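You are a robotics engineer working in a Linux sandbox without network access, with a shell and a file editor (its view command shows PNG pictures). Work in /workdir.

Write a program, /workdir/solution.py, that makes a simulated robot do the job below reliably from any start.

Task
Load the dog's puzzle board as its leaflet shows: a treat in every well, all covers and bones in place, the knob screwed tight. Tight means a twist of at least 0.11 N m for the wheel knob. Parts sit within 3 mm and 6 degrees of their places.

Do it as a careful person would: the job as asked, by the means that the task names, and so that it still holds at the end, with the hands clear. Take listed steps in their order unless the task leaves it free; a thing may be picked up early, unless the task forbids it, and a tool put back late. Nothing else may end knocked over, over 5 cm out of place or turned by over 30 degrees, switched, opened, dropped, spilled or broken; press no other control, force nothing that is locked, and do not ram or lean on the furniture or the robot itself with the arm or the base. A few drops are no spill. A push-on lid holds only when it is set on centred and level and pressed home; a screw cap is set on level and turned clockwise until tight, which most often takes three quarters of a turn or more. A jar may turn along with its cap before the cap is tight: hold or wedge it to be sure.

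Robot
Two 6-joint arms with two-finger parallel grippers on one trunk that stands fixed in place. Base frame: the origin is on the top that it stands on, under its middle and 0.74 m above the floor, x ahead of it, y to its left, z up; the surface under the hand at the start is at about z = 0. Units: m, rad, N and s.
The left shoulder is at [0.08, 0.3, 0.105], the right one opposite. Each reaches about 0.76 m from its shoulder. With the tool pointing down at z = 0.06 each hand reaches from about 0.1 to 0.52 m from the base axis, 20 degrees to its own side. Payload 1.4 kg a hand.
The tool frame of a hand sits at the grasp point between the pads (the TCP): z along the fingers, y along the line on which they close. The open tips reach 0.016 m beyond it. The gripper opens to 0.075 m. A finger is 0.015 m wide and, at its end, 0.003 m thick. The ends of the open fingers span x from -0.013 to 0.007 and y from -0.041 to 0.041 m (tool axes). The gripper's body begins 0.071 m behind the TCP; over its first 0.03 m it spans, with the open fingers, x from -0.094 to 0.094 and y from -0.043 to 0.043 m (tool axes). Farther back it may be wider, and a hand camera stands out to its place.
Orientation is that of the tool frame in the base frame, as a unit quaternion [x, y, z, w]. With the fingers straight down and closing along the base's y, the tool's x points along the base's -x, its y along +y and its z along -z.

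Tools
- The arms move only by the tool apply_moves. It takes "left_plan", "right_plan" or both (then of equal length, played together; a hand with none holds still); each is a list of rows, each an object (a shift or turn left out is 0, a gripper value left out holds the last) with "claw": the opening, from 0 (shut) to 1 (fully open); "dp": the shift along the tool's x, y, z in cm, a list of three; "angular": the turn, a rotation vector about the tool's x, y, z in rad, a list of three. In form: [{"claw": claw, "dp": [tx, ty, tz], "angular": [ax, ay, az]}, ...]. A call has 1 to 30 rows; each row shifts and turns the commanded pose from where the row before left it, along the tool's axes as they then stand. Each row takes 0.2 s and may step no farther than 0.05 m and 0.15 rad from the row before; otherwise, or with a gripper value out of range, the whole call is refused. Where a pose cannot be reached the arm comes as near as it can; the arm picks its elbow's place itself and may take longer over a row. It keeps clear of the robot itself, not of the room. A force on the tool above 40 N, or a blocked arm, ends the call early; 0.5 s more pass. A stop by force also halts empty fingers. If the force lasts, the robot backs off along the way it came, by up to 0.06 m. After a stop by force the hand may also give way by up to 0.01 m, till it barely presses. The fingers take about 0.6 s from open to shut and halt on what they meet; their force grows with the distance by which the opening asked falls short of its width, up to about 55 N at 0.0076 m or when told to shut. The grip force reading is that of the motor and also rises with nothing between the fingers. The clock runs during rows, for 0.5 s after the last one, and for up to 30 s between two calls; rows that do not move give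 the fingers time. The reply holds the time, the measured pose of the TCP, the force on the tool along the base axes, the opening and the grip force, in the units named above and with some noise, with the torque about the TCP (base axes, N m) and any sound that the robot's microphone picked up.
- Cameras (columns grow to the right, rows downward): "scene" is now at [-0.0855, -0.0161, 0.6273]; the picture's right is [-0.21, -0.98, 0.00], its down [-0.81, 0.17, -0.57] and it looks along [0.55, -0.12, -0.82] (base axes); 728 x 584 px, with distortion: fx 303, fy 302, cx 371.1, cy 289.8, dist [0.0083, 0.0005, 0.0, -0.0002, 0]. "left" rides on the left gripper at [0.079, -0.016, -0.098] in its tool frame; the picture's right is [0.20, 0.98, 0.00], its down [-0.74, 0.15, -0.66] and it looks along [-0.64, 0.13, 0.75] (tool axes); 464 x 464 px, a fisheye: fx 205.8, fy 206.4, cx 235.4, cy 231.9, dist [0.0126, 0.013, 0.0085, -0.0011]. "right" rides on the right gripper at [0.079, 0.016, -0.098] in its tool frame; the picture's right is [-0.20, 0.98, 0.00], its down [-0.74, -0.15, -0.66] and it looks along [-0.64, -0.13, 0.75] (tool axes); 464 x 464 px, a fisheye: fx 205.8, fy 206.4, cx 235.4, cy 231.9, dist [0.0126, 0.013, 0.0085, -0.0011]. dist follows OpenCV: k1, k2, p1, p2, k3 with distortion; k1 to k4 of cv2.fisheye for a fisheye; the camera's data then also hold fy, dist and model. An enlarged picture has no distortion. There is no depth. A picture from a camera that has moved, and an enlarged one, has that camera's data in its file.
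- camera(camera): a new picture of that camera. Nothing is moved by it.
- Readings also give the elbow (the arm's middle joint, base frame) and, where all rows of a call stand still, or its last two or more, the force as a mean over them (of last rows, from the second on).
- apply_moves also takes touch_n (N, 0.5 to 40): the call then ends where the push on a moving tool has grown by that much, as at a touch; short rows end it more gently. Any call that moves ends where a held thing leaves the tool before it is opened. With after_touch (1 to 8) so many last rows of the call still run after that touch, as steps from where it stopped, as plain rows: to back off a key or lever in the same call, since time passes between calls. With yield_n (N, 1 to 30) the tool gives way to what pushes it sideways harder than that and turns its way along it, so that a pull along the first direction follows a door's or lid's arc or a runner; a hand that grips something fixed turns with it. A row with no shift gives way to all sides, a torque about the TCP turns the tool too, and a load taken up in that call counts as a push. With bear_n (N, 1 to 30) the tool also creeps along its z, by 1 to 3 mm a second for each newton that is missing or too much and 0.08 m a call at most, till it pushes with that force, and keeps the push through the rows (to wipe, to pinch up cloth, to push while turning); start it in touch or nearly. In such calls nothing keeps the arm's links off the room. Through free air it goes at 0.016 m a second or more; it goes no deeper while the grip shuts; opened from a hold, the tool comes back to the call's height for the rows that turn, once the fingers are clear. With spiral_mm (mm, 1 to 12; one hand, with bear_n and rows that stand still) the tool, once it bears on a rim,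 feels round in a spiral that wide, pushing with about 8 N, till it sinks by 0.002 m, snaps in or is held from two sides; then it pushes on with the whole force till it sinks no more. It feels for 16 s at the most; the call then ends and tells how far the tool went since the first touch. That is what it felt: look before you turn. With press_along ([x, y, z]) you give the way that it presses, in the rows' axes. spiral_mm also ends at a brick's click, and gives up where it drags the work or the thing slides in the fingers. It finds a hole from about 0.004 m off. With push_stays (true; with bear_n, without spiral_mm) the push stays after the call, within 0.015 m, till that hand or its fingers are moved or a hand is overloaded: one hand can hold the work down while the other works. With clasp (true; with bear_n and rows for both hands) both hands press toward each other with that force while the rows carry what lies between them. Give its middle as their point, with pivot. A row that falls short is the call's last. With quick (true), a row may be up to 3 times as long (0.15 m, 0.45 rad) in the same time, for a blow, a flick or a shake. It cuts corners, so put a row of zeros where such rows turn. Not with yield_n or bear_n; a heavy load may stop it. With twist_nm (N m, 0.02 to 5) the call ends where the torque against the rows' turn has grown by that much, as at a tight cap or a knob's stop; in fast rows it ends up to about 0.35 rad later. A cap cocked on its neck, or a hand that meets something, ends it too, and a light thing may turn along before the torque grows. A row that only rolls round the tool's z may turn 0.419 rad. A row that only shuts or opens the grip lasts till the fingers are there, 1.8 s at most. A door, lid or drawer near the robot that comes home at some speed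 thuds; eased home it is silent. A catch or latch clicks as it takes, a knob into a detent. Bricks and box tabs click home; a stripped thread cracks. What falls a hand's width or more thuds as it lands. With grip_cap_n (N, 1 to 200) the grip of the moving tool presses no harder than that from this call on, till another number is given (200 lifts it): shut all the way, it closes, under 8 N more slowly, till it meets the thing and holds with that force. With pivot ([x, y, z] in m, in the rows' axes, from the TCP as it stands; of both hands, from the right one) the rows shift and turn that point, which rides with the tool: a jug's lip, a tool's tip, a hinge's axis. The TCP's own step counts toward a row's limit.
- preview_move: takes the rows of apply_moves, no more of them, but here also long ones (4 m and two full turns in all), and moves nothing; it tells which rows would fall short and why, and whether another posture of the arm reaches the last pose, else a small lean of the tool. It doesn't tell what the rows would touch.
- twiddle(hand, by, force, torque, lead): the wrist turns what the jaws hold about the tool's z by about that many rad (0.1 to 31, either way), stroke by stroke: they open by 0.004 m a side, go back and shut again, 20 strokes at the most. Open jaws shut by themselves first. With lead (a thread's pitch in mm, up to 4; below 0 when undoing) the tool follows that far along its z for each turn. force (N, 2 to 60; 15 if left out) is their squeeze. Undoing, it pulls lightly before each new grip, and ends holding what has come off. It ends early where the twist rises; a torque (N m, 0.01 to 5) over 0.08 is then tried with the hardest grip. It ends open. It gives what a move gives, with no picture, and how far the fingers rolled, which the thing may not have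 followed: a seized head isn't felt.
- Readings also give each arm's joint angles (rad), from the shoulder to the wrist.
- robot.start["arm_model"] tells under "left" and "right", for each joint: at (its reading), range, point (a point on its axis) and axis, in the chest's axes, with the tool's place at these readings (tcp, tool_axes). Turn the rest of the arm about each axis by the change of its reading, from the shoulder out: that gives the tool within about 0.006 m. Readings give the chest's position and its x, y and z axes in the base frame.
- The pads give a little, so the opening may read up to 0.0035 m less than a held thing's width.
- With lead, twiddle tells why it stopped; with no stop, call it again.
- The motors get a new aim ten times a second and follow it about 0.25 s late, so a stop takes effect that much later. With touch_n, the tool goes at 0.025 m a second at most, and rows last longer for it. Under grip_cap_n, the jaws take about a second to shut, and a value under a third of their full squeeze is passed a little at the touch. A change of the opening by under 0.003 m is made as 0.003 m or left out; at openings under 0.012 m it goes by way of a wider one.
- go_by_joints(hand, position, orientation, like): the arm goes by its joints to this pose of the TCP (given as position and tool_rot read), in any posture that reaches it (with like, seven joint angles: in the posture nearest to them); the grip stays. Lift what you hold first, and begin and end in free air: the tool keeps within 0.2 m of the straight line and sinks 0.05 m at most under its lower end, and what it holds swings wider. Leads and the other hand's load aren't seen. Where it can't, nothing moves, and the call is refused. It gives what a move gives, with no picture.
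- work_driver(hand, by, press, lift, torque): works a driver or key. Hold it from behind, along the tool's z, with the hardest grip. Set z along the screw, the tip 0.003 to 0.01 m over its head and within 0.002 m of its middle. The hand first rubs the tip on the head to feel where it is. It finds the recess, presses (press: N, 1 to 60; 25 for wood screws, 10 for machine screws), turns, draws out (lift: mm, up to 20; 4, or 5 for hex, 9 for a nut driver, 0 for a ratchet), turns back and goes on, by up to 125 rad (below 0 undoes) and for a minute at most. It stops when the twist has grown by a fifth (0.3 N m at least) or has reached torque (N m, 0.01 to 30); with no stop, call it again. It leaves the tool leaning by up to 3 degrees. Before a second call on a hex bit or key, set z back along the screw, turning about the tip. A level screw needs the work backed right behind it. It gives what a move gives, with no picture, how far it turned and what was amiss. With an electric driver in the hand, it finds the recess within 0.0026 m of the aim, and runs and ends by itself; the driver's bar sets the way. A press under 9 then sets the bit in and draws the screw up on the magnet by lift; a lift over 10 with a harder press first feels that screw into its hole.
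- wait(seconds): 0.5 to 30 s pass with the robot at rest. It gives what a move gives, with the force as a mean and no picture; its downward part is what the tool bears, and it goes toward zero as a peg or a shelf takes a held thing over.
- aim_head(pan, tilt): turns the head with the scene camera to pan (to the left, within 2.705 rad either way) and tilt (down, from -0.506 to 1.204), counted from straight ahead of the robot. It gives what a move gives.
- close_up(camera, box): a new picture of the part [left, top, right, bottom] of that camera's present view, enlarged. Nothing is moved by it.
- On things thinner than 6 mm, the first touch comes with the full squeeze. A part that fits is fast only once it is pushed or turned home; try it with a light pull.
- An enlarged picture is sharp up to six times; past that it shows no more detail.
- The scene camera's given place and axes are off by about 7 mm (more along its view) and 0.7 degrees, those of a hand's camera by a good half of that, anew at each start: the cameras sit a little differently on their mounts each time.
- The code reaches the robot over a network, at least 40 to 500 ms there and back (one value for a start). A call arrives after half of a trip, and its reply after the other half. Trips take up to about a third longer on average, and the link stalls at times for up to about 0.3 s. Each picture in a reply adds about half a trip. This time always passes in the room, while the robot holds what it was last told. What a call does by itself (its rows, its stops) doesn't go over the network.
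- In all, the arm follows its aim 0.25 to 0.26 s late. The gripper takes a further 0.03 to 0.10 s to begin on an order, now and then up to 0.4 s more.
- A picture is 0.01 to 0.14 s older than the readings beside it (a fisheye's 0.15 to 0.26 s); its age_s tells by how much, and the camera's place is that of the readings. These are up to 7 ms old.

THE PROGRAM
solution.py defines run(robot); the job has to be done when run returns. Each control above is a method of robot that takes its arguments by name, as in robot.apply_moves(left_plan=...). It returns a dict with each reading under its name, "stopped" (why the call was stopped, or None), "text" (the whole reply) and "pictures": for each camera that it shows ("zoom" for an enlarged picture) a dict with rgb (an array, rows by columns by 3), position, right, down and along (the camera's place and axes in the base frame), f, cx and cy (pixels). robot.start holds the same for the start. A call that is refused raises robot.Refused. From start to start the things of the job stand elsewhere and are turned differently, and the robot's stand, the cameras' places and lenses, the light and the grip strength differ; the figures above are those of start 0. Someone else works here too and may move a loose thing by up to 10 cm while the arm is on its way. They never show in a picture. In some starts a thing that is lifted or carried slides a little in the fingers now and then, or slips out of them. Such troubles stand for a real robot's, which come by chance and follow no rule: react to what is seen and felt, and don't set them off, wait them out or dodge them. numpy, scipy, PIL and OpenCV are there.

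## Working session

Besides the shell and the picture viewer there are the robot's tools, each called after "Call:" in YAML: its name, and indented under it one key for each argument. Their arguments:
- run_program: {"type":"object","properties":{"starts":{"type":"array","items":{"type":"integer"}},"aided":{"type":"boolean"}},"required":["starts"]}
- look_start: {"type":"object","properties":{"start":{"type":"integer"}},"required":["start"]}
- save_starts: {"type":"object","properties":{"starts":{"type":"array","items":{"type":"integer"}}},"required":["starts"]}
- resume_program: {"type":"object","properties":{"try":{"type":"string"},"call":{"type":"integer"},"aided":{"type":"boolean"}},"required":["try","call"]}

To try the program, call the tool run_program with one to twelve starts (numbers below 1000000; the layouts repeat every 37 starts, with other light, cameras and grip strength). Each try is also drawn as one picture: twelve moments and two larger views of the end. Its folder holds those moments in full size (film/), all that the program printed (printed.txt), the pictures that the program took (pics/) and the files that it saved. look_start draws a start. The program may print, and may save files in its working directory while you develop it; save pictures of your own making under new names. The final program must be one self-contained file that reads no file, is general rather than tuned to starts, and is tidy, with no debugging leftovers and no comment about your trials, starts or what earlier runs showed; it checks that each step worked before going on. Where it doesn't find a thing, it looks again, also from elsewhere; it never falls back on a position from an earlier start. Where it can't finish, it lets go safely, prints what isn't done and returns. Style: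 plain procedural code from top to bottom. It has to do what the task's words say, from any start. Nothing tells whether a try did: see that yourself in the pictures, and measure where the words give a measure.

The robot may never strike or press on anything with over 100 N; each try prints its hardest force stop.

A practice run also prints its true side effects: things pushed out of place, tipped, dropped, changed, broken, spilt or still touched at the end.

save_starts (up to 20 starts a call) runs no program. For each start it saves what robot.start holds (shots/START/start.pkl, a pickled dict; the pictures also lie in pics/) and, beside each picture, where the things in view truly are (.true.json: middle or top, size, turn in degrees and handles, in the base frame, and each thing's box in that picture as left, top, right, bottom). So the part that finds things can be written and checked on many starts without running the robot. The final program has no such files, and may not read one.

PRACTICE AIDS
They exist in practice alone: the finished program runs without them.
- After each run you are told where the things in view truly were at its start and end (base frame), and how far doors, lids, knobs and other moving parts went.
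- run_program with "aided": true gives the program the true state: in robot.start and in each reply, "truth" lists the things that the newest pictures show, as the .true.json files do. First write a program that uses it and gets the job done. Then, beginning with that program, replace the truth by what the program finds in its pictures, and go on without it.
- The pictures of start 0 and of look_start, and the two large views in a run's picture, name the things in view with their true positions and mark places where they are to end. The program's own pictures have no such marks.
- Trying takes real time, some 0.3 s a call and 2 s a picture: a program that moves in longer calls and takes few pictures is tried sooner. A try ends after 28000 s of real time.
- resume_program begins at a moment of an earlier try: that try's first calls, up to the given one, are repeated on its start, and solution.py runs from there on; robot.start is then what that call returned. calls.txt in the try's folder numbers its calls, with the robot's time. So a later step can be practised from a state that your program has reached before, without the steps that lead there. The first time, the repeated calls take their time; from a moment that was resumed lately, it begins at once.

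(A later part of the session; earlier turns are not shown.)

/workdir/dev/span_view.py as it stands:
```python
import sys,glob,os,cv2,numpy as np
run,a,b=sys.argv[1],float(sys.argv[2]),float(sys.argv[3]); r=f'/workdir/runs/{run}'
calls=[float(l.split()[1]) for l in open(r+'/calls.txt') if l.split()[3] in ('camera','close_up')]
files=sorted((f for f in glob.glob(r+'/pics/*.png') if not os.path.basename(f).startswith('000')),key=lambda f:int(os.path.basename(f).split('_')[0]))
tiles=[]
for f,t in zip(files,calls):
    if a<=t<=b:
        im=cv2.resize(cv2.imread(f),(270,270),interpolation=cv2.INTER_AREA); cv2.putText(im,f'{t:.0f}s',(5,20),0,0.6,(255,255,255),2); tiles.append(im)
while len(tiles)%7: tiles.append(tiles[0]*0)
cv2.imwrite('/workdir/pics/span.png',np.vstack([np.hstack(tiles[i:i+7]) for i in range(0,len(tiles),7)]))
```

View /workdir/runs/036_start33/film.png

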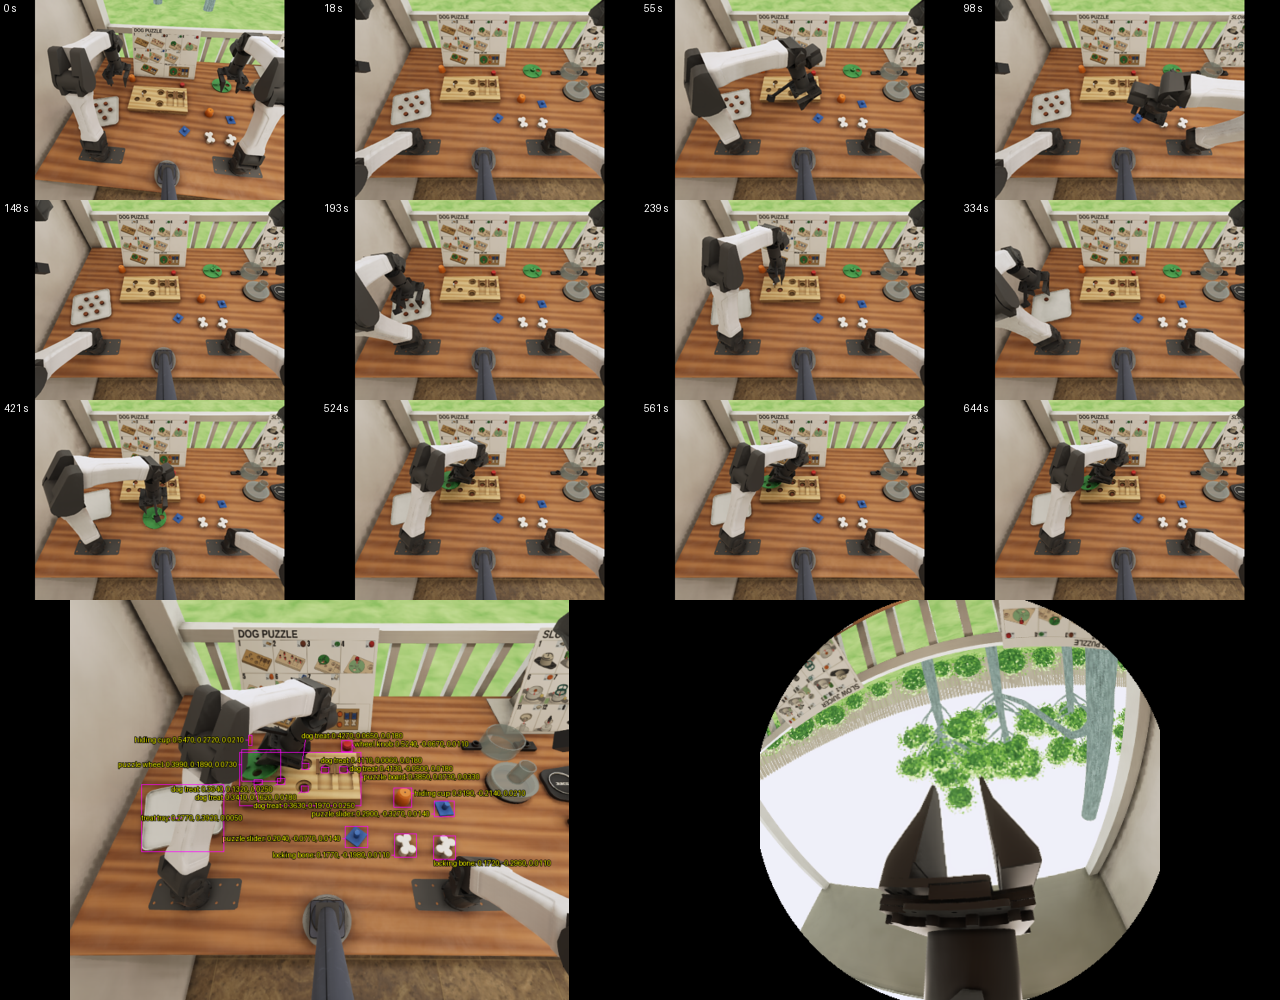

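```bash
cd /workdir && ls && ls dev && wc -l src/* && diff solution.py dev/final_036.py && echo same && ls -d *036* tries/*036* 2>/dev/null | head -20
```

```text
build.sh
dev
pics
resume.sh
runs
shots
solution.py
src
start0
tools_layout.py
askew.py
ba.py
board_eval.py
brief.sh
chk.py
col.py
coll.py
coll2.py
coll3.py
coll4.py
coll5.py
ed.py
ends.py
event_view.py
events.sh
exp10.py
exp2.py
exp3.py
exp4.py
exp5.py
exp6.py
exp7.py
exp8.py
exp9.py
fall_eval.py
final_033.py
final_036.py
final_view.py
fing.py
fr.py
fr2.py
held_eval.py
held_eval2.py
hz.py
kfit.py
kfit2.py
kin.py
leaf.py
lib.py
mont.py
offplan.py
offsurvey.py
rect.py
refit.py
region.py
replan.py
replay_check.py
rigid_eval.py
shape.py
shape2.py
shape3.py
show.py
show2.py
sink_stats.py
slider_eval.py
slider_eval2.py
slip1.py
span_view.py
spot_eval.py
t1.py
t2.py
t3.py
top.py
tumble2.py
tumble_eval.py
vis0.py
wall.py
wcol.py
wheel_track.py
wtest.py
wtest2.py
zc.py
   333 src/a_base.py
   585 src/b_vision.py
   295 src/c_motion.py
   385 src/d_look.py
   693 src/e_task.py
  2291 total
same
```

View /workdir/pics/span.png

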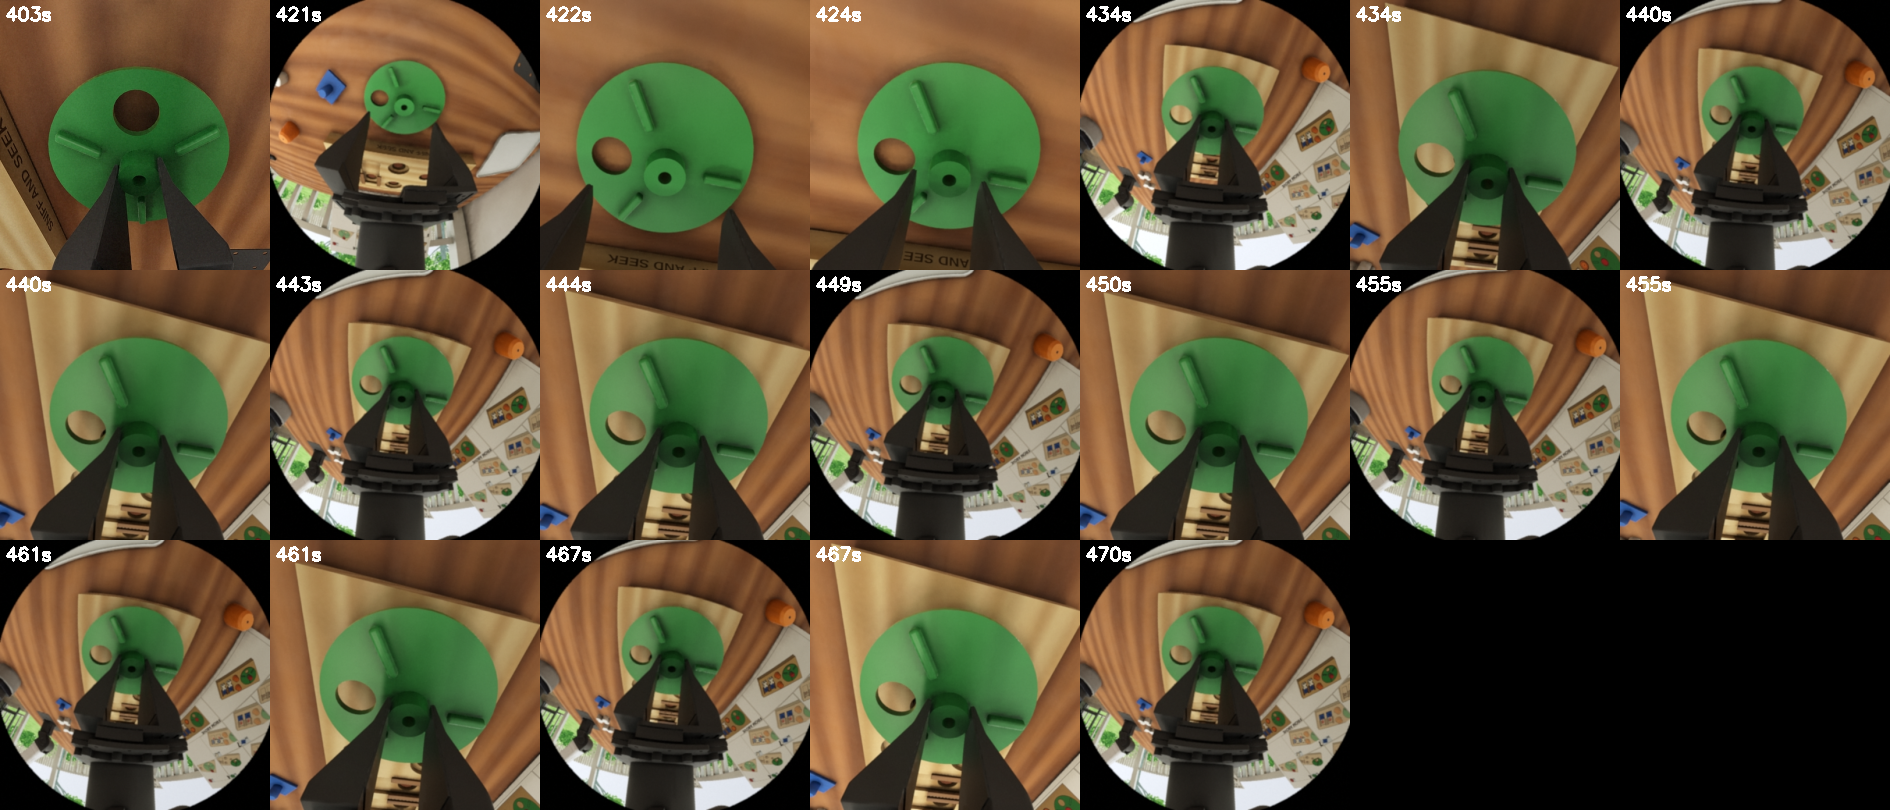

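```bash
cd /workdir && python dev/span_view.py 036_start33 469 650; ls runs | tail -15; cat runs/036_start33/printed.txt; sed -n 300,420p runs/036_start33/calls.txt
```

```text
034_start68
035_start23
035_start66
036_start1017
036_start2048
036_start3141
036_start32
036_start33
036_start34
036_start35
036_start36
036_start4096
036_start5003
036_start7777
036_start9001
Not done: wheel, knob, cup 1, cup 2, slider 1, slider 2, bone 1, bone 2 (the wheel would not go in).
300 433.8 s apply_moves
301 434.0 s camera
302 434.3 s close_up
303 436.0 s apply_moves
304 437.3 s apply_moves
305 438.6 s apply_moves
306 439.9 s apply_moves
307 440.1 s camera
308 440.4 s close_up
309 441.8 s apply_moves
310 443.1 s apply_moves
311 443.3 s camera
312 443.6 s close_up
313 445.1 s apply_moves
314 446.4 s apply_moves
315 447.7 s apply_moves
316 449.0 s apply_moves
317 449.2 s camera
318 449.5 s close_up
319 450.9 s apply_moves
320 452.2 s apply_moves
321 453.5 s apply_moves
322 454.8 s apply_moves
323 455.0 s camera
324 455.3 s close_up
325 456.8 s apply_moves
326 458.1 s apply_moves
327 459.4 s apply_moves
328 460.6 s apply_moves
329 460.8 s camera
330 461.1 s close_up
331 462.6 s apply_moves
332 463.9 s apply_moves
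333 465.2 s apply_moves
334 466.5 s apply_moves
335 466.7 s camera
336 467.0 s close_up
337 468.5 s apply_moves
338 469.8 s apply_moves
339 470.0 s camera
340 470.3 s close_up
341 471.8 s apply_moves
342 477.5 s apply_moves
343 478.8 s apply_moves
344 479.0 s camera
345 479.3 s close_up
346 487.2 s apply_moves
347 488.9 s apply_moves
348 490.2 s apply_moves
349 490.4 s camera
350 490.6 s close_up
351 497.5 s apply_moves
352 499.8 s apply_moves
353 500.7 s apply_moves
354 500.9 s camera
355 501.2 s close_up
356 508.2 s apply_moves
357 512.6 s apply_moves
358 512.8 s camera
359 513.1 s close_up
360 514.1 s apply_moves
361 515.1 s apply_moves
362 515.3 s close_up
363 516.3 s apply_moves
364 517.2 s apply_moves
365 518.1 s apply_moves
366 518.3 s close_up
367 519.4 s apply_moves
368 520.3 s apply_moves
369 521.2 s apply_moves
370 521.4 s close_up
371 522.5 s apply_moves
372 523.3 s apply_moves
373 524.2 s apply_moves
374 525.2 s apply_moves
375 525.4 s close_up
376 526.4 s apply_moves
377 527.3 s apply_moves
378 528.2 s apply_moves
379 529.1 s apply_moves
380 529.3 s close_up
381 530.4 s apply_moves
382 531.2 s apply_moves
383 532.2 s apply_moves
384 532.4 s close_up
385 533.4 s apply_moves
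386 534.3 s apply_moves
387 535.2 s apply_moves
388 535.4 s close_up
389 536.5 s apply_moves
390 537.4 s apply_moves
391 538.3 s apply_moves
392 538.5 s close_up
393 539.5 s apply_moves
394 540.4 s apply_moves
395 541.4 s apply_moves
396 541.5 s close_up
397 542.6 s apply_moves
398 543.5 s apply_moves
399 544.4 s apply_moves
400 544.6 s close_up
401 545.6 s apply_moves
402 546.5 s apply_moves
403 547.5 s apply_moves
404 547.6 s close_up
405 548.7 s apply_moves
406 549.6 s apply_moves
407 550.5 s apply_moves
408 551.8 s apply_moves
409 552.7 s apply_moves
410 553.6 s apply_moves
411 554.7 s apply_moves
412 555.6 s apply_moves
413 556.7 s apply_moves
414 557.6 s apply_moves
415 558.5 s apply_moves
416 559.4 s apply_moves
417 559.6 s camera
418 560.1 s close_up
419 560.7 s camera
420 561.1 s close_up
```

```bash
cd /workdir && cat src/a_base.py src/c_motion.py
```

```text
"""Loads the dog's puzzle board in the leaflet's order: treats, wheel, knob, cups, sliders, bones.

The head camera finds the board and the parts. Each arm learns the error of its own readings
by looking at the board. Every part is measured with the hand camera before it is gripped,
again in the fingers above its place, and once more after it has been let go.

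Poses are 4 x 4 matrices, lengths are in m. The board's frame lies in the middle of its top,
x from the wheel to the sliders, y the way the sliders are pushed. A part's frame lies in the
middle of its underside.
"""
import cv2
import numpy as np
from scipy import ndimage
from scipy.optimize import least_squares
from scipy.spatial.transform import Rotation
import os, pickle, time  #DBG

MM = 0.001
DEG = np.pi / 180
HANDS = ('left', 'right')
SIDE = {'left': 1.0, 'right': -1.0}

# The board and the tray.
BOARD_HALF = np.array([165, 85]) * MM
BOARD_TOP = 33 * MM
POST = np.array([-92, 0]) * MM
POST_TOP = 34 * MM
RECESS = 7 * MM
RAIL_TOP = 3.4 * MM
WELL_RADIUS = 15 * MM
SPOKES = np.array([90, 210, 330]) * DEG
WHEEL_WELLS = [POST + 38 * MM * np.array([np.cos(a), np.sin(a)]) for a in SPOKES]
SEATS = [np.array([8, y]) * MM for y in (42, -42)]
TRACKS = [68 * MM, 126 * MM]
SLIDER_WELLS = [np.array([x, 26 * MM]) for x in TRACKS]
WELLS = [(well, 14 * MM) for well in WHEEL_WELLS] + [(well, 21 * MM) for well in SEATS + SLIDER_WELLS]
TRACK_MOUTH = -27 * MM
TRACK_END = 26.5 * MM
KNOB_ON = 30.5 * MM
KNOB_HOME = 23 * MM
THREAD_PITCH = 1.25 * MM
TIGHT = 0.2
RIB_RADIUS = 47 * MM
RIB_WIDTH = 6 * MM
TRAY_HALF = np.array([100, 95]) * MM
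TRAY_FLOOR = 4 * MM
TRAY_RIM = 10 * MM

# The parts. radius and height bound a part, and rough is how far its outline may stray. width is what
# the fingers hold, tip how far above its underside their ends then lie, and force their squeeze.
# period is the turn that leaves it the same (0: round).
PARTS = {
    'treat': dict(count=7, radius=11 * MM, height=12 * MM, rough=0.5 * MM, width=21.5 * MM, tip=4.5 * MM, force=6, period=0),
    'wheel': dict(count=1, radius=62 * MM, height=22 * MM, rough=0.3 * MM, width=26 * MM, tip=9 * MM, force=25, period=2 * np.pi),
    'knob': dict(count=1, radius=16 * MM, height=21 * MM, rough=0.5 * MM, width=31 * MM, tip=4 * MM, force=20, period=0),
    'cup': dict(count=2, radius=22 * MM, height=41 * MM, rough=0.2 * MM, width=40 * MM, tip=18 * MM, force=12, period=0),
    'slider': dict(count=2, radius=30 * MM, height=27 * MM, rough=0.25 * MM, width=16 * MM, tip=14 * MM, force=20, period=np.pi),
    'bone': dict(count=2, radius=28 * MM, height=22 * MM, rough=0.25 * MM, width=50 * MM, tip=11.5 * MM, force=20, period=np.pi),
}
SORTS = tuple(PARTS)

# How a part may lie when it has fallen over: turned about its z and then tipped about y by these degrees.
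# It is pinched across y at this point of its own frame, where it has this width, in mm.
FALLS = {
    'treat on its side': (0, 90, (0, 0, 7), 21.5),
    'knob on its side': (0, 90, (0, 0, 8), 31),
    'knob on its head': (0, 180, (0, 0, 7), 31),
    'cup on its side': (0, 98, (0, 0, 19), 41),
    'cup on its head': (0, 180, (0, 0, 8), 43),
    'slider on its side': (0, 121, (0, 0, 3), 45.5),
    'slider on its end': (90, 127, (0, 0, 3), 40),
    'bone on its side': (0, 90, (0, 0, 11), 50),
    'bone on its end': (90, 90, (0, 14, 11), 39),
}

# The share of a part's outline that has to fit a picture, that leaves little doubt, and that can't be bettered.
GOOD_FIT = 0.5
CLOSE_FIT = 0.7
FULL_FIT = 0.85

# The arms.
FOOT = {hand: np.array([0.06, 0.3 * SIDE[hand], 0.105]) for hand in HANDS}
JOINT_LOW = np.array([-2.5, -1.535, 0.55, -1.535, -1.535, -2.059])
JOINT_HIGH = np.array([2.5, 2.059, 3.054, 1.535, 1.535, 2.059])
PARKED = np.array([0.0, -0.6, 1.3, 1.0, 0.0, 0.0])
RAISED = np.array([0.0, 0.0, 1.3, 1.4, 0.0, 0.0])
DRAWN_IN = np.array([0.0, 1.7, 1.44])
WRIST_TO_TCP = np.array([44, 0, 166.3]) * MM
FINGER_END = 16 * MM
FULL_OPENING = 75 * MM

# A finger's sections in mm: z, from x, to x, thickness.
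FINGER = ((16, -7, 6, 3), (8, -13, 7, 4), (0, -19, 7, 5), (-10, -26, 8, 6), (-20, -33, 8, 8), (-45, -52, 8, 18))

# The balls that the robot keeps off its own body, in mm: x, y, z in the tool's frame, and radius.
HAND_BALLS = np.array([(x, side * y, z, radius) for side in (-1, 1) for x, y, z, radius in (
    (-6, 38, -8, 26), (-48, 43, -35, 22), (-79, 52, -73, 25), (-79, 0, -73, 25), (0, 60, -62, 18),
    (86, 12, -121, 25), (-42, 0, -165, 38), (-52, 53, -235, 43))])

# The head's pan and tilt, tried in turn until the board is seen.
HEAD_AIMS = ((0.0, 1.0), (0.0, 0.88), (0.2, 1.0), (-0.2, 1.0), (0.0, 1.15), (0.45, 0.9), (-0.45, 0.9))

# The part of the table that is searched and mapped.
MAP_X, MAP_Y, MAP_CELL = (0.0, 0.75), (-0.8, 0.8), 5 * MM


class Unfinished(Exception):
    """The job can't be taken any further."""


def log(*words):  #DBG
    with open('log.txt', 'a') as f, np.printoptions(suppress=True, linewidth=250):  #DBG
        print(*[np.round(w, 2) if isinstance(w, (np.ndarray, float)) else w for w in words], file=f)  #DBG
def keep(S, tag, pic, **more):  #DBG
    raw = dict(pic['raw']); raw['rgb'] = cv2.imencode('.jpg', raw['rgb'], [cv2.IMWRITE_JPEG_QUALITY, 97, cv2.IMWRITE_JPEG_SAMPLING_FACTOR, cv2.IMWRITE_JPEG_SAMPLING_FACTOR_444])[1]  #DBG
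    with open('kept.pkl', 'ab') as f: pickle.dump(dict(tag=tag, raw=raw, gains=pic['gains'], pose=pic['pose'], board_pose=pic.get('board_pose'), near_fingers=pic.get('near_fingers'), hand=pic.get('hand'), opening=pic.get('opening'), tool=pic.get('tool'), n=pic['n'], time=S['now']['time_s'], **more), f)  #DBG
    log('        [', tag, pic['n'], ']') if tag in ('held', 'check', 'near', 'spot') and more.get('fit', 1) < 0.65 else None  #DBG
def versus(S, kind, T):  #DBG
    things = [t for t in S['now'].get('truth', []) if t['name'].endswith(kind.split()[0])]  #DBG
    if not things: return np.r_[T[:3, 3] / MM, yaw_of(T) / DEG].round(1)  #DBG
    t = min(things, key=lambda t: distance(T[:2, 3], t['centre']))  #DBG
    z = BOARD_TOP if kind == 'board' else t['foot_top_z'][0]  #DBG
    return 'vs ' + str(np.r_[(T[:3, 3] - [*t['centre'][:2], z]) / MM, wrap(yaw_of(T) - t['yaw'] * DEG, PARTS.get(kind, {'period': 2 * np.pi})['period']) / DEG].round(1).tolist())  #DBG
def resumed(S):  #DBG
    import zlib, base64; old = pickle.loads(zlib.decompress(base64.b64decode(RESUME))); old.pop('places', None); S.update(old)  #DBG
    for part in S['parts']:  #DBG
        if part['place']: part['place'] = next(p for p in S['places'] if p['name'] == part['place']['name'])  #DBG
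        if part['place'] and part['kind'] == 'knob': S['tight'] = True  #DBG
RESUME = None  #DBG
def checkpoint(S, name):  #DBG
    n = S['calls'] + S['pics'] + 1; log(name, 'time', S['now']['time_s'], 'call', n)  #DBG
    state = {k: v for k, v in S.items() if k not in ('robot', 'now', 'lenses')}  #DBG
    state['now'] = {k: v for k, v in S['now'].items() if k != 'pictures'}  #DBG
    state['lenses'] = {k: {**v, 'rgb': np.broadcast_to(np.uint8(0), v['rgb'].shape)} for k, v in S['lenses'].items()}  #DBG
    import zlib; os.makedirs('states', exist_ok=True); open(f'states/{n}', 'wb').write(zlib.compress(pickle.dumps(state)))  #DBG
#DBG
#DBG
# ---------------------------------------------------------------- geometry

def rx(a):
    c, s = np.cos(a), np.sin(a)
    return np.array([[1, 0, 0], [0, c, -s], [0, s, c]])


def ry(a):
    c, s = np.cos(a), np.sin(a)
    return np.array([[c, 0, s], [0, 1, 0], [-s, 0, c]])


def rz(a):
    c, s = np.cos(a), np.sin(a)
    return np.array([[c, -s, 0], [s, c, 0], [0, 0, 1]])


def pose(rotation, position):
    T = np.eye(4)
    T[:3, :3] = rotation
    T[:3, 3] = position
    return T


def shift(x, y, z):
    return pose(np.eye(3), [x, y, z])


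def raised(T, height):
    return shift(0, 0, height) @ T


def upright(xy, z, yaw=0.0):
    return pose(rz(yaw), [xy[0], xy[1], z])


def turned(T, angle):
    return T @ upright((0, 0), 0, angle)


def inv(T):
    return pose(T[:3, :3].T, -T[:3, :3].T @ T[:3, 3])


def apply(T, points):
    return points @ T[:3, :3].T + T[:3, 3]


def spread_out(poses, points):
    """The same points at each of many poses."""
    return points @ np.swapaxes(poses[:, :3, :3], 1, 2) + poses[:, None, :3, 3]


def local(T, xy):
    """Level places in the frame of an upright pose."""
    return (xy - T[:2, 3]) @ T[:2, :2]


def twist(v):
    """The pose of a shift v[:3] and a rotation vector v[3:]."""
    return pose(cv2.Rodrigues(np.array(v[3:], float))[0], v[:3])


def untwist(T):
    return np.r_[T[:3, 3], Rotation.from_matrix(T[:3, :3]).as_rotvec()]


def yaw_of(T):
    return np.arctan2(T[1, 0] - T[0, 1], T[0, 0] + T[1, 1])


def lean_of(T):
    return np.arccos(np.clip(T[2, 2], -1, 1))


def wrap(angle, period=2 * np.pi):
    return (angle + period / 2) % period - period / 2 if period else 0.0


def apart(A, B):
    """The level distance between two poses."""
    return float(np.hypot(*(A[:2, 3] - B[:2, 3])))


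def distance(xy, centre):
    return np.hypot(xy[..., 0] - centre[0], xy[..., 1] - centre[1])


def ramp(value, zero, one):
    return np.clip((value - zero) / (one - zero), 0, 1)


def ring(radius, z=0.0, centre=(0.0, 0.0), count=48):
    a = np.arange(count) * 2 * np.pi / count
    return np.c_[centre[0] + radius * np.cos(a), centre[1] + radius * np.sin(a), np.full(count, z)]


def box(x, y, z):
    return np.array([[a, b, c] for a in x for b in y for c in z], float)


# ---------------------------------------------------------------- arm model

def links(hand, q, flaws=np.zeros(7)):
    """The joints as (point, axis) and the tool's pose. flaws: small tilts and link length errors."""
    R = rx(flaws[0]) @ ry(flaws[1]) @ rz(q[0])
    p = FOOT[hand] + R @ [0.02, 0, 0]
    joints = [(FOOT[hand], R[:, 2]), (p, R[:, 1])]
    R = R @ rx(flaws[2]) @ ry(q[1])
    p = p + R @ [0, 0, 0.264 + flaws[3]]
    joints.append((p, R[:, 1]))
    R = R @ rx(flaws[4]) @ ry(q[2])
    p = p + R @ [-0.06, 0, 0.245 + flaws[5]]
    joints.append((p, R[:, 1]))
    R = R @ ry(q[3])
    p = p + R @ [0, 0, 0.074]
    joints.append((p, R[:, 0]))
    R = R @ rx(q[4]) @ ry(flaws[6]) @ rz(q[5])
    joints.append((p, R[:, 2]))
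    return joints, pose(R, p + R @ WRIST_TO_TCP)


def forward(hand, q):
    return links(hand, q)[1]


def backward(hand, T):
    """The joint angles of one or many tool poses, elbow up; out of reach gives a straight elbow."""
    R = T[..., :3, :3]
    x, y, z = np.moveaxis(T[..., :3, 3] - R @ WRIST_TO_TCP - FOOT[hand], -1, 0)
    swing = np.arctan2(y, x)
    c, s = np.cos(swing), np.sin(swing)
    beside = c[..., None] * R[..., 1, :] - s[..., None] * R[..., 0, :]
    pitch = np.arctan2(c * R[..., 0, 2] + s * R[..., 1, 2], R[..., 2, 2]) % (2 * np.pi)
    r = np.hypot(x, y) - 0.02 - 0.074 * np.sin(pitch)
    z = z - 0.074 * np.cos(pitch)
    upper, fore = 0.264, np.hypot(0.06, 0.245)
    bend = np.arccos(np.clip((r * r + z * z - upper ** 2 - fore ** 2) / (2 * upper * fore), -1, 1))
    shoulder = np.arctan2(r, z) - np.arctan2(fore * np.sin(bend), upper + fore * np.cos(bend))
    elbow = bend + np.arctan2(0.06, 0.245)
    return np.stack([swing, shoulder, elbow, pitch - shoulder - elbow,
                     -np.arcsin(np.clip(beside[..., 2], -1, 1)), np.arctan2(beside[..., 0], beside[..., 1])], -1)


def joint_room(q):
    """How far the tightest joint is from its end."""
    return np.minimum(q - JOINT_LOW, JOINT_HIGH - q).min(-1)


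# An arm's errors: 6 joint offsets, 4 joint compliances, 7 flaws, 6 for the camera's mount.
ERRORS_MEAN = np.r_[np.zeros(6), np.array([0.02, 0.09, 0.7, 0.7]) * DEG, 0, -0.012, np.zeros(11)]
ERRORS_SPREAD = np.r_[np.array([1.5, 1.0, 1.0, 3, 3, 3]) * DEG, np.array([0.03, 0.06, 0.25, 0.2]) * DEG,
                      0.005, 0.007, 0.004, 0.001, 0.003, 0.0015, 0.003, [0.005] * 3, [0.5 * DEG] * 3]


def loads(hand, q):
    """The torque of the arm's weight on the four joints that bend under it."""
    joints, tool = links(hand, q)
    p = [point for point, _ in joints]
    masses = np.array([1.2, 1.0, 0.85, 0.7])
    centres = np.array([(p[1] + p[2]) / 2, (p[2] + p[3]) / 2, 0.25 * p[3] + 0.75 * p[4],
                        apply(tool, np.array([-0.03, 0, -0.09]))])
    torques = []
    for k, (point, axis) in enumerate(joints[1:5]):
        arm = masses[k:] @ (centres[k:] - point)
        torques.append(9.8 * (arm[0] * axis[1] - arm[1] * axis[0]))
    return np.array(torques)


def true_tool(hand, errors, q, load=None):
    """Where the tool truly is when the joints read q."""
    bent = q + errors[:6]
    bent[1:5] += errors[6:10] * (loads(hand, q) if load is None else load)
    return links(hand, bent, errors[10:17])[1]


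def mount(hand, errors):
    """The hand camera's pose in the tool's frame."""
    s = SIDE[hand]
    along, right = np.array([-0.6427, 0.1336 * s, 0.7544]), np.array([0.2029 * s, 0.9792, 0])
    axes = Rotation.from_matrix(np.c_[right, np.cross(along, right), along]).as_matrix()
    return pose(axes, [0.0785, -0.016 * s, -0.098]) @ twist(errors[17:])


def joints_for(S, hand, T, rounds=3):
    """The joint readings at which the tool truly has the pose T."""
    errors = S['errors'][hand]
    wanted = backward(hand, T)
    q = wanted - errors[:6]
    for _ in range(rounds):
        if q[2] < JOINT_LOW[2] - 0.15:
            break
        q = q + wanted - backward(hand, true_tool(hand, errors, q))
    return q


# ---------------------------------------------------------------- what is in the way

def finger(side, opening):
    """Points on a finger in the tool's frame."""
    return np.array([(x, side * (opening / MM / 2 + y), z) for z, x_from, x_to, thick in FINGER
                     for x in np.linspace(x_from, x_to, 4) for y in (0, thick)]) * MM


def hand_points(hand, opening):
    """Points on the hand in the tool's frame, and the extra room that each has to stand for."""
    fingers = np.vstack([finger(side, opening) for side in (-1, 1)])
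    body = np.vstack([box(np.linspace(-94, 10, 6), np.linspace(-43, 43, 5), [-71]), box([-94], (-43, 43), [-105]),
                      box((40, 62, 79, 95), np.array([-17, 0, 17]) - 16 * SIDE[hand], (-76, -115)),
                      box((-84, -4), (-40, 40), (-166, -240))]) * MM
    return np.vstack([fingers, body]), np.r_[np.zeros(len(fingers)), np.full(len(body), 12 * MM)]


def envelope(kind, T, margin):
    """Points round a part at the pose T."""
    shape = PARTS[kind]
    return apply(T, np.vstack([ring(shape['radius'] + margin, z, count=12) for z in (0, shape['height'])]))


def ground(S, xy, margin=0.0):
    """The height of table, tray and board at places in the base frame."""
    height = np.maximum(BOARD_TOP + relief(local(S['board'], xy), margin), 0)
    beyond = (abs(local(S['tray'], xy)) - TRAY_HALF).max(-1) - margin
    return np.maximum(height, np.where(beyond > 0, 0, np.where(beyond > -12 * MM - 2 * margin, TRAY_RIM, TRAY_FLOOR)))


def skyline(S, xy, margin, skip=None):
    """The height of all known things but the part skip, each taken as wider by margin."""
    height = ground(S, xy, margin)
    for part in S['parts']:
        if part is not skip:
            shape = PARTS[part['kind']]
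            T = part['pose']
            off = distance(xy, T[:2, 3]) - margin
            steps = [(shape['radius'], shape['height'])]
            if part['kind'] in ('wheel', 'slider'):
                steps = [(shape['radius'], 9 * MM), (shape['width'] / 2, shape['height'])]
            for radius, top in steps:
                height = np.where(off < radius, np.maximum(height, T[2, 3] + top), height)
    return height


def intrusion(S, hand, points):
    """For each set of points, how deep it reaches over other people's things or into the robot's own room."""
    xy, z = points[..., :2], points[..., 2]
    cells = (xy - [MAP_X[0], MAP_Y[0]]) / MAP_CELL
    strange = sample(S['clutter'], cells[..., ::-1]) + 15 * MM
    other = FOOT['left' if hand == 'right' else 'right']
    parked = 0.075 - np.hypot(np.maximum(xy[..., 0] - np.where(z > 0.3, 0.28, other[0]), 0), xy[..., 1] - other[1])
    own = 0.065 - distance(xy, FOOT[hand])
    mast = 0.05 - np.hypot(xy[..., 0] - 0.01 + 0.2 * z, xy[..., 1])
    return np.maximum(np.max([strange, 3 * parked, 3 * own, 3 * mast], 0).max(-1), 0)


def wall_gap(S, hand, q, points):
    """For each posture, with its points on the hand, how far hand and elbow stay from the table's two ends."""
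    elbow = 0.02 + 0.264 * np.sin(q[:, 1]) - 0.06 * np.maximum(np.cos(q[:, 1] + q[:, 2]), 0) - 0.045
    corners = FOOT[hand][1] + (elbow * np.sin(q[:, 0]))[:, None] + np.cos(q[:, :1]) * [-0.045, 0.045]
    y = np.hstack([corners, points[..., 1]])
    return np.minimum(y - S['walls'][0], S['walls'][1] - y).min(1)


def body_gap(hand, q):
    """For each set of joint readings, how far the hand stays from the mast and from each arm's foot and upper arm."""
    upper, fore, wrist = (Rotation.from_euler('ZY', np.c_[q[:, 0], pitch]) for pitch in np.cumsum(q[:, 1:4], 1).T)
    outward = np.c_[np.cos(q[:, 0]), np.sin(q[:, 0]), np.zeros(len(q))]
    shoulder = FOOT[hand] + 0.02 * outward
    elbow = shoulder + upper.apply([0, 0, 0.264])
    centre = elbow + fore.apply([-0.06, 0, 0.245]) + wrist.apply([0, 0, 0.074])
    axes = (wrist * Rotation.from_euler('XZ', q[:, 4:])).as_matrix()
    balls = centre[:, None] + (HAND_BALLS[:, :3] * MM + WRIST_TO_TCP) @ np.swapaxes(axes, 1, 2)
    other = FOOT[hand] * [1, -1, 1]
    rods = [(np.array([0.035, 0, 0]), np.array([-0.175, 0, 0.5]), 0.022),
            (FOOT[hand] - [0.032, 0, 0.105], FOOT[hand] - [0, 0, 0.038] - 0.068 * outward, 0.107),
            (shoulder, elbow, 0.036),
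            (other - [0.032, 0, 0.105], other - [0.068, 0, 0.038], 0.107),
            (other + [0.02, 0, 0], other + [-0.13, 0, 0.22], 0.036)]
    gaps = []
    for a, b, radius in rods:
        toward, along = balls - a[..., None, :], (b - a)[..., None, :]
        share = np.clip((toward * along).sum(-1) / (along * along).sum(-1), 0, 1)
        gaps.append(np.linalg.norm(toward - share[..., None] * along, axis=-1) - radius - HAND_BALLS[:, 3] * MM)
    return np.min(gaps, (0, 2))


def strain(S, hand, tools, opening, rise, skip=None, caution=1.0):
    """How awkward each of many tool poses is, with a lift by rise; inf where it can't be had.

    Poses like those at which the hand has failed before count as more awkward."""
    offsets = S['errors'][hand][:6]
    q = backward(hand, tools)
    room = np.minimum(joint_room(q - offsets), joint_room(backward(hand, raised(tools, rise)) - offsets))
    able = room > 0.06 * caution
    cost = np.where(able, 8 * np.maximum(0.2 - room, 0), np.inf)
    if able.any():
        points, extra = hand_points(hand, opening)
        points = spread_out(tools[able], points)
        for margin, price in ((1.5 * MM * caution, 5), (4 * MM, 0.7), (9 * MM, 0.5)):
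            gap = (points[..., 2] - skyline(S, points[..., :2], margin + extra, skip) - extra / 2).min(1)
            cost[able] += price * np.clip((2 * MM - gap) / (2 * MM), 0, 1 if price < 1 else 5)
            if price > 1 and caution == 1:
                cost[able] += np.where(gap < 0.5 * MM, np.inf, 0)
        depth = intrusion(S, hand, points)
        gap = wall_gap(S, hand, q[able], points)
        cost[able] += np.where((depth > 0.06) | (gap < 8 * MM * caution), np.inf,
                               depth / (6 * MM) + 3 * ramp(gap, 0.03, 0))
        cost[able] += 16 * ramp(body_gap(hand, q[able] - offsets), 22 * MM, -18 * MM) ** 2
    for T in S['shunned'][hand]:
        unlike = np.sum((tools - T)[:, :3] ** 2 * [8, 8, 8, 1600], (1, 2))
        cost += 5 * np.exp(-unlike)
    return cost


# ---------------------------------------------------------------- moving an arm

def order(S, control, **arguments):
    """Gives the robot an order and keeps its readings. Tells whether it ran to its end."""
    S['now'] = getattr(S['robot'], control)(**arguments)
    if S['now']['stopped']: log('   STOPPED', control, S['now']['time_s'], S['now']['stopped'])  #DBG
    if 'sound' in S['now']['text'] or 'heard' in S['now']['text']: log('   TEXT', [l for l in S['now']['text'].split('\n') if 'sound' in l or 'heard' in l])  #DBG
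    S['calls'] = S.get('calls', 0) + 1  #DBG
    w = [(t['yaw'], t['centre']) for t in S['now'].get('truth', []) if t['name'] == 'puzzle wheel']  #DBG
    if w and w[0][1][2] > 0.04 and w[0][1][2] < 0.046 and S['tight'] and w != S.get('w'): log('   WHEEL', S['now']['time_s'], S['calls'] + S['pics'], w); S['w'] = w  #DBG
    return not S['now']['stopped']


def reading(S, hand):
    return pose(Rotation.from_quat(S['now'][hand + '_tool_rot']).as_matrix(), S['now'][hand + '_position'])


def joints_now(S, hand):
    return backward(hand, reading(S, hand))


def tool_now(S, hand):
    return true_tool(hand, S['errors'][hand], joints_now(S, hand))


def jaws(S, hand, opening, force=200):
    """Opens or shuts the fingers and gives the width at which they stand."""
    rows = [{'claw': float(np.clip(opening / FULL_OPENING, 0, 1))}, {'dp': [0, 0, 0]}]
    order(S, 'apply_moves', grip_cap_n=force, **{hand + '_plan': rows})
    return S['now'][hand + '_grip_width']


def follow(S, hand, path, opening=None, aim=None, **options):
    """Takes the arm through a list of joint readings, a row for each, and lets it come to rest.

    aim is the posture that the arm was last told to take, if something has kept it from there."""
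    poses = [reading(S, hand) if aim is None else forward(hand, aim)] + [forward(hand, q) for q in path]
    rows = []
    for before, after in zip(poses, poses[1:]):
        step = untwist(inv(before) @ after)
        pieces = int(max(np.linalg.norm(step[:3]) / 0.048, np.linalg.norm(step[3:]) / 0.145)) + 1
        for k in range(pieces):
            turned = twist(step * k / pieces)[:3, :3]
            rows.append({'dp': (100 * step[:3] @ turned / pieces).tolist(), 'angular': (step[3:] / pieces).tolist()})
    rows += [{'dp': [0, 0, 0]}, {'dp': [0, 0, 0]}]
    if opening is not None:
        rows[0]['claw'] = float(min(opening / FULL_OPENING, 1))
    return all(order(S, 'apply_moves', **{hand + '_plan': rows[k:k + 30]}, **options) for k in range(0, len(rows), 30))


def lines(S, hand, corners, pace):
    """Joint readings, pace apart, that take the tool in straight lines through a list of poses."""
    path = []
    for start, end in zip([tool_now(S, hand)] + corners, corners):
        step = untwist(inv(start) @ end)
        count = int(max(np.linalg.norm(step[:3]) / pace, np.linalg.norm(step[3:]) / 0.1)) + 1
        path += [joints_for(S, hand, start @ twist(step * (k + 1) / count)) for k in range(count)]
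    return list(np.clip(path, JOINT_LOW, JOINT_HIGH))


def straight(S, hand, T, pace=10 * MM, **options):
    return follow(S, hand, lines(S, hand, [T], pace), **options)


def press(S, hand, corners, pace=2.5 * MM):
    """Aims the tool at poses that it may be kept from, then eases off where it has got to."""
    path = lines(S, hand, corners, pace)
    if follow(S, hand, path):
        log('      pressed', (tool_now(S, hand)[:3, 3] - corners[-1][:3, 3]) / MM, S['now'][hand + '_contact_force'])  #DBG
        follow(S, hand, [joints_now(S, hand)], aim=path[-1])


def settle(S, hand, T, within=0.7 * MM, tries=4):
    """Moves the tool to the pose T and takes out what the joints' friction leaves. Tells whether the way was free."""
    lead = np.zeros(3)
    for _ in range(tries):
        if not straight(S, hand, T):
            return False
        now = tool_now(S, hand)
        log('      settle', (now[:3, 3] - T[:3, 3]) / MM, untwist(inv(T) @ now)[3:] / DEG)  #DBG
        if apart(now, T) < within and abs(now[2, 3] - T[2, 3]) < max(within, 1 * MM):
            break
        lead += T[:3, 3] - now[:3, 3]
        if np.linalg.norm(lead) > 11 * MM:
            log('   BLOCKED', lead / MM, S['now'][hand + '_contact_force'], body_gap(hand, joints_now(S, hand)[None]) / MM)  #DBG
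            S['shunned'][hand].append(T)
            follow(S, hand, [joints_now(S, hand)], aim=joints_for(S, hand, shift(*lead) @ now))
            return False
    return True


def through(hand, corners):
    """Joint readings, a row apart, that lead gently from each of a list of postures to the next."""
    path = []
    for a, b in zip(corners, corners[1:]):
        poses = [forward(hand, q) for q in np.linspace(a, b, 5)]
        steps = np.array([untwist(inv(A) @ B) for A, B in zip(poses, poses[1:])])
        count = int(5 * max(np.linalg.norm(steps[:, :3], axis=1).max() / 0.045,
                            np.linalg.norm(steps[:, 3:], axis=1).max() / 0.14)) + 1
        t = np.arange(1, count + 1) / count
        path += [a + (b - a) * share for share in t - 0.04 * np.sin(2 * np.pi * t)]
    return path


def above(S, hand, T, height):
    """The joint readings that put the tool that high over the pose T, leaning outward where they must."""
    T = raised(T, height)
    outward = np.arctan2(*(T[1::-1, 3] - FOOT[hand][1::-1]))
    postures = []
    for lean in np.arange(0, 40, 3) * DEG:
        R = rz(outward) @ ry(-lean) @ rz(-outward) @ T[:3, :3]
        postures.append(joints_for(S, hand, pose(R, T[:3, 3])))
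        if joint_room(postures[-1]) > 0.03:
            break
    return np.clip(max(postures, key=joint_room), JOINT_LOW + 0.02, JOINT_HIGH - 0.02)


def lifted(S, hand, q, height):
    """The posture q with the tool brought up to at least that height."""
    T = true_tool(hand, S['errors'][hand], q)
    return q if T[2, 3] >= height else above(S, hand, T, height - T[2, 3])


def travel(S, hand, goal, opening=None):
    """Takes the arm to the joint readings goal, as low as is safe for the hand and what it holds."""
    if S['out'] not in (None, hand):
        park(S, S['out'])
    S['out'] = hand
    part = S['held']
    points, extra = hand_points(hand, opening or S['now'][hand + '_grip_width'])
    if part:
        rim = envelope(part['kind'], inv(part['grip']), 0)
        points, extra = np.vstack([points, rim]), np.r_[extra, np.full(len(rim), 10 * MM)]
    start = joints_now(S, hand)
    best = (np.inf, None)
    for drawn_in in (0.0, 0.5, 1.0):
        for height in np.arange(0.06, 0.2, 0.015):
            a, b = lifted(S, hand, start, height), lifted(S, hand, goal, height)
            inner = [np.r_[q[0], q[1:4] + drawn_in * (DRAWN_IN - q[1:4]), q[4:]] for q in (a, b)]
            corners = [start]
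            for q in (a, *inner, b, goal):
                if abs(q - corners[-1]).max() > 1e-6:
                    corners.append(q)
            postures = np.vstack([np.linspace(p, q, int(abs(q - p).max() / 0.08) + 2)
                                  for p, q in zip(corners, corners[1:] or corners)])
            swept = spread_out(np.array([true_tool(hand, S['errors'][hand], q, np.full(4, 1.0)) for q in postures]), points)
            gap = swept[..., 2] - np.maximum(skyline(S, swept[..., :2], 12 * MM + extra, part), PARTS['cup']['height'])
            shortfall = np.maximum(18 * MM - gap.min(1), 0) + intrusion(S, hand, swept)
            shortfall += 3 * np.maximum(20 * MM - wall_gap(S, hand, postures, swept), 0)
            shortfall += np.maximum(5 * MM - body_gap(hand, postures), 0)
            unavoidable = np.maximum(shortfall[0] - 5 * MM * np.arange(len(postures)),
                                     shortfall[-1] - 5 * MM * np.arange(len(postures))[::-1])
            risk = np.maximum(shortfall - np.maximum(unavoidable, 0), 0).max()
            cost = risk + 0.02 * height + 0.004 * drawn_in
            if cost < best[0]:
                best = (cost, corners, risk, height, drawn_in)
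            if risk == 0:
                break
        if best[2] == 0:
            break
    log('    travel', hand, 'risk', best[2] / MM, 'height', best[3], 'in', best[4])  #DBG
    done = follow(S, hand, through(hand, best[1]), opening)
    log('      miss', (reading(S, hand)[:3, 3] - forward(hand, goal)[:3, 3]) / MM, (joints_now(S, hand) - goal) / DEG)  #DBG
    return done


def park(S, hand):
    """Draws the arm up, out of the other arm's way and out of the head camera's view."""
    for inward in np.array([70, 35, 0]) * DEG:
        if abs(joints_now(S, hand) - PARKED).max() < 0.08:
            break
        if -SIDE[hand] * joints_now(S, hand)[0] > inward + 5 * DEG:
            travel(S, hand, np.r_[-SIDE[hand] * inward, DRAWN_IN, 0, 0])
        start = joints_now(S, hand)
        follow(S, hand, through(hand, [start, lifted(S, hand, start, 0.14), np.r_[start[0], RAISED[1:]], RAISED, PARKED]))
    S['out'] = None
```

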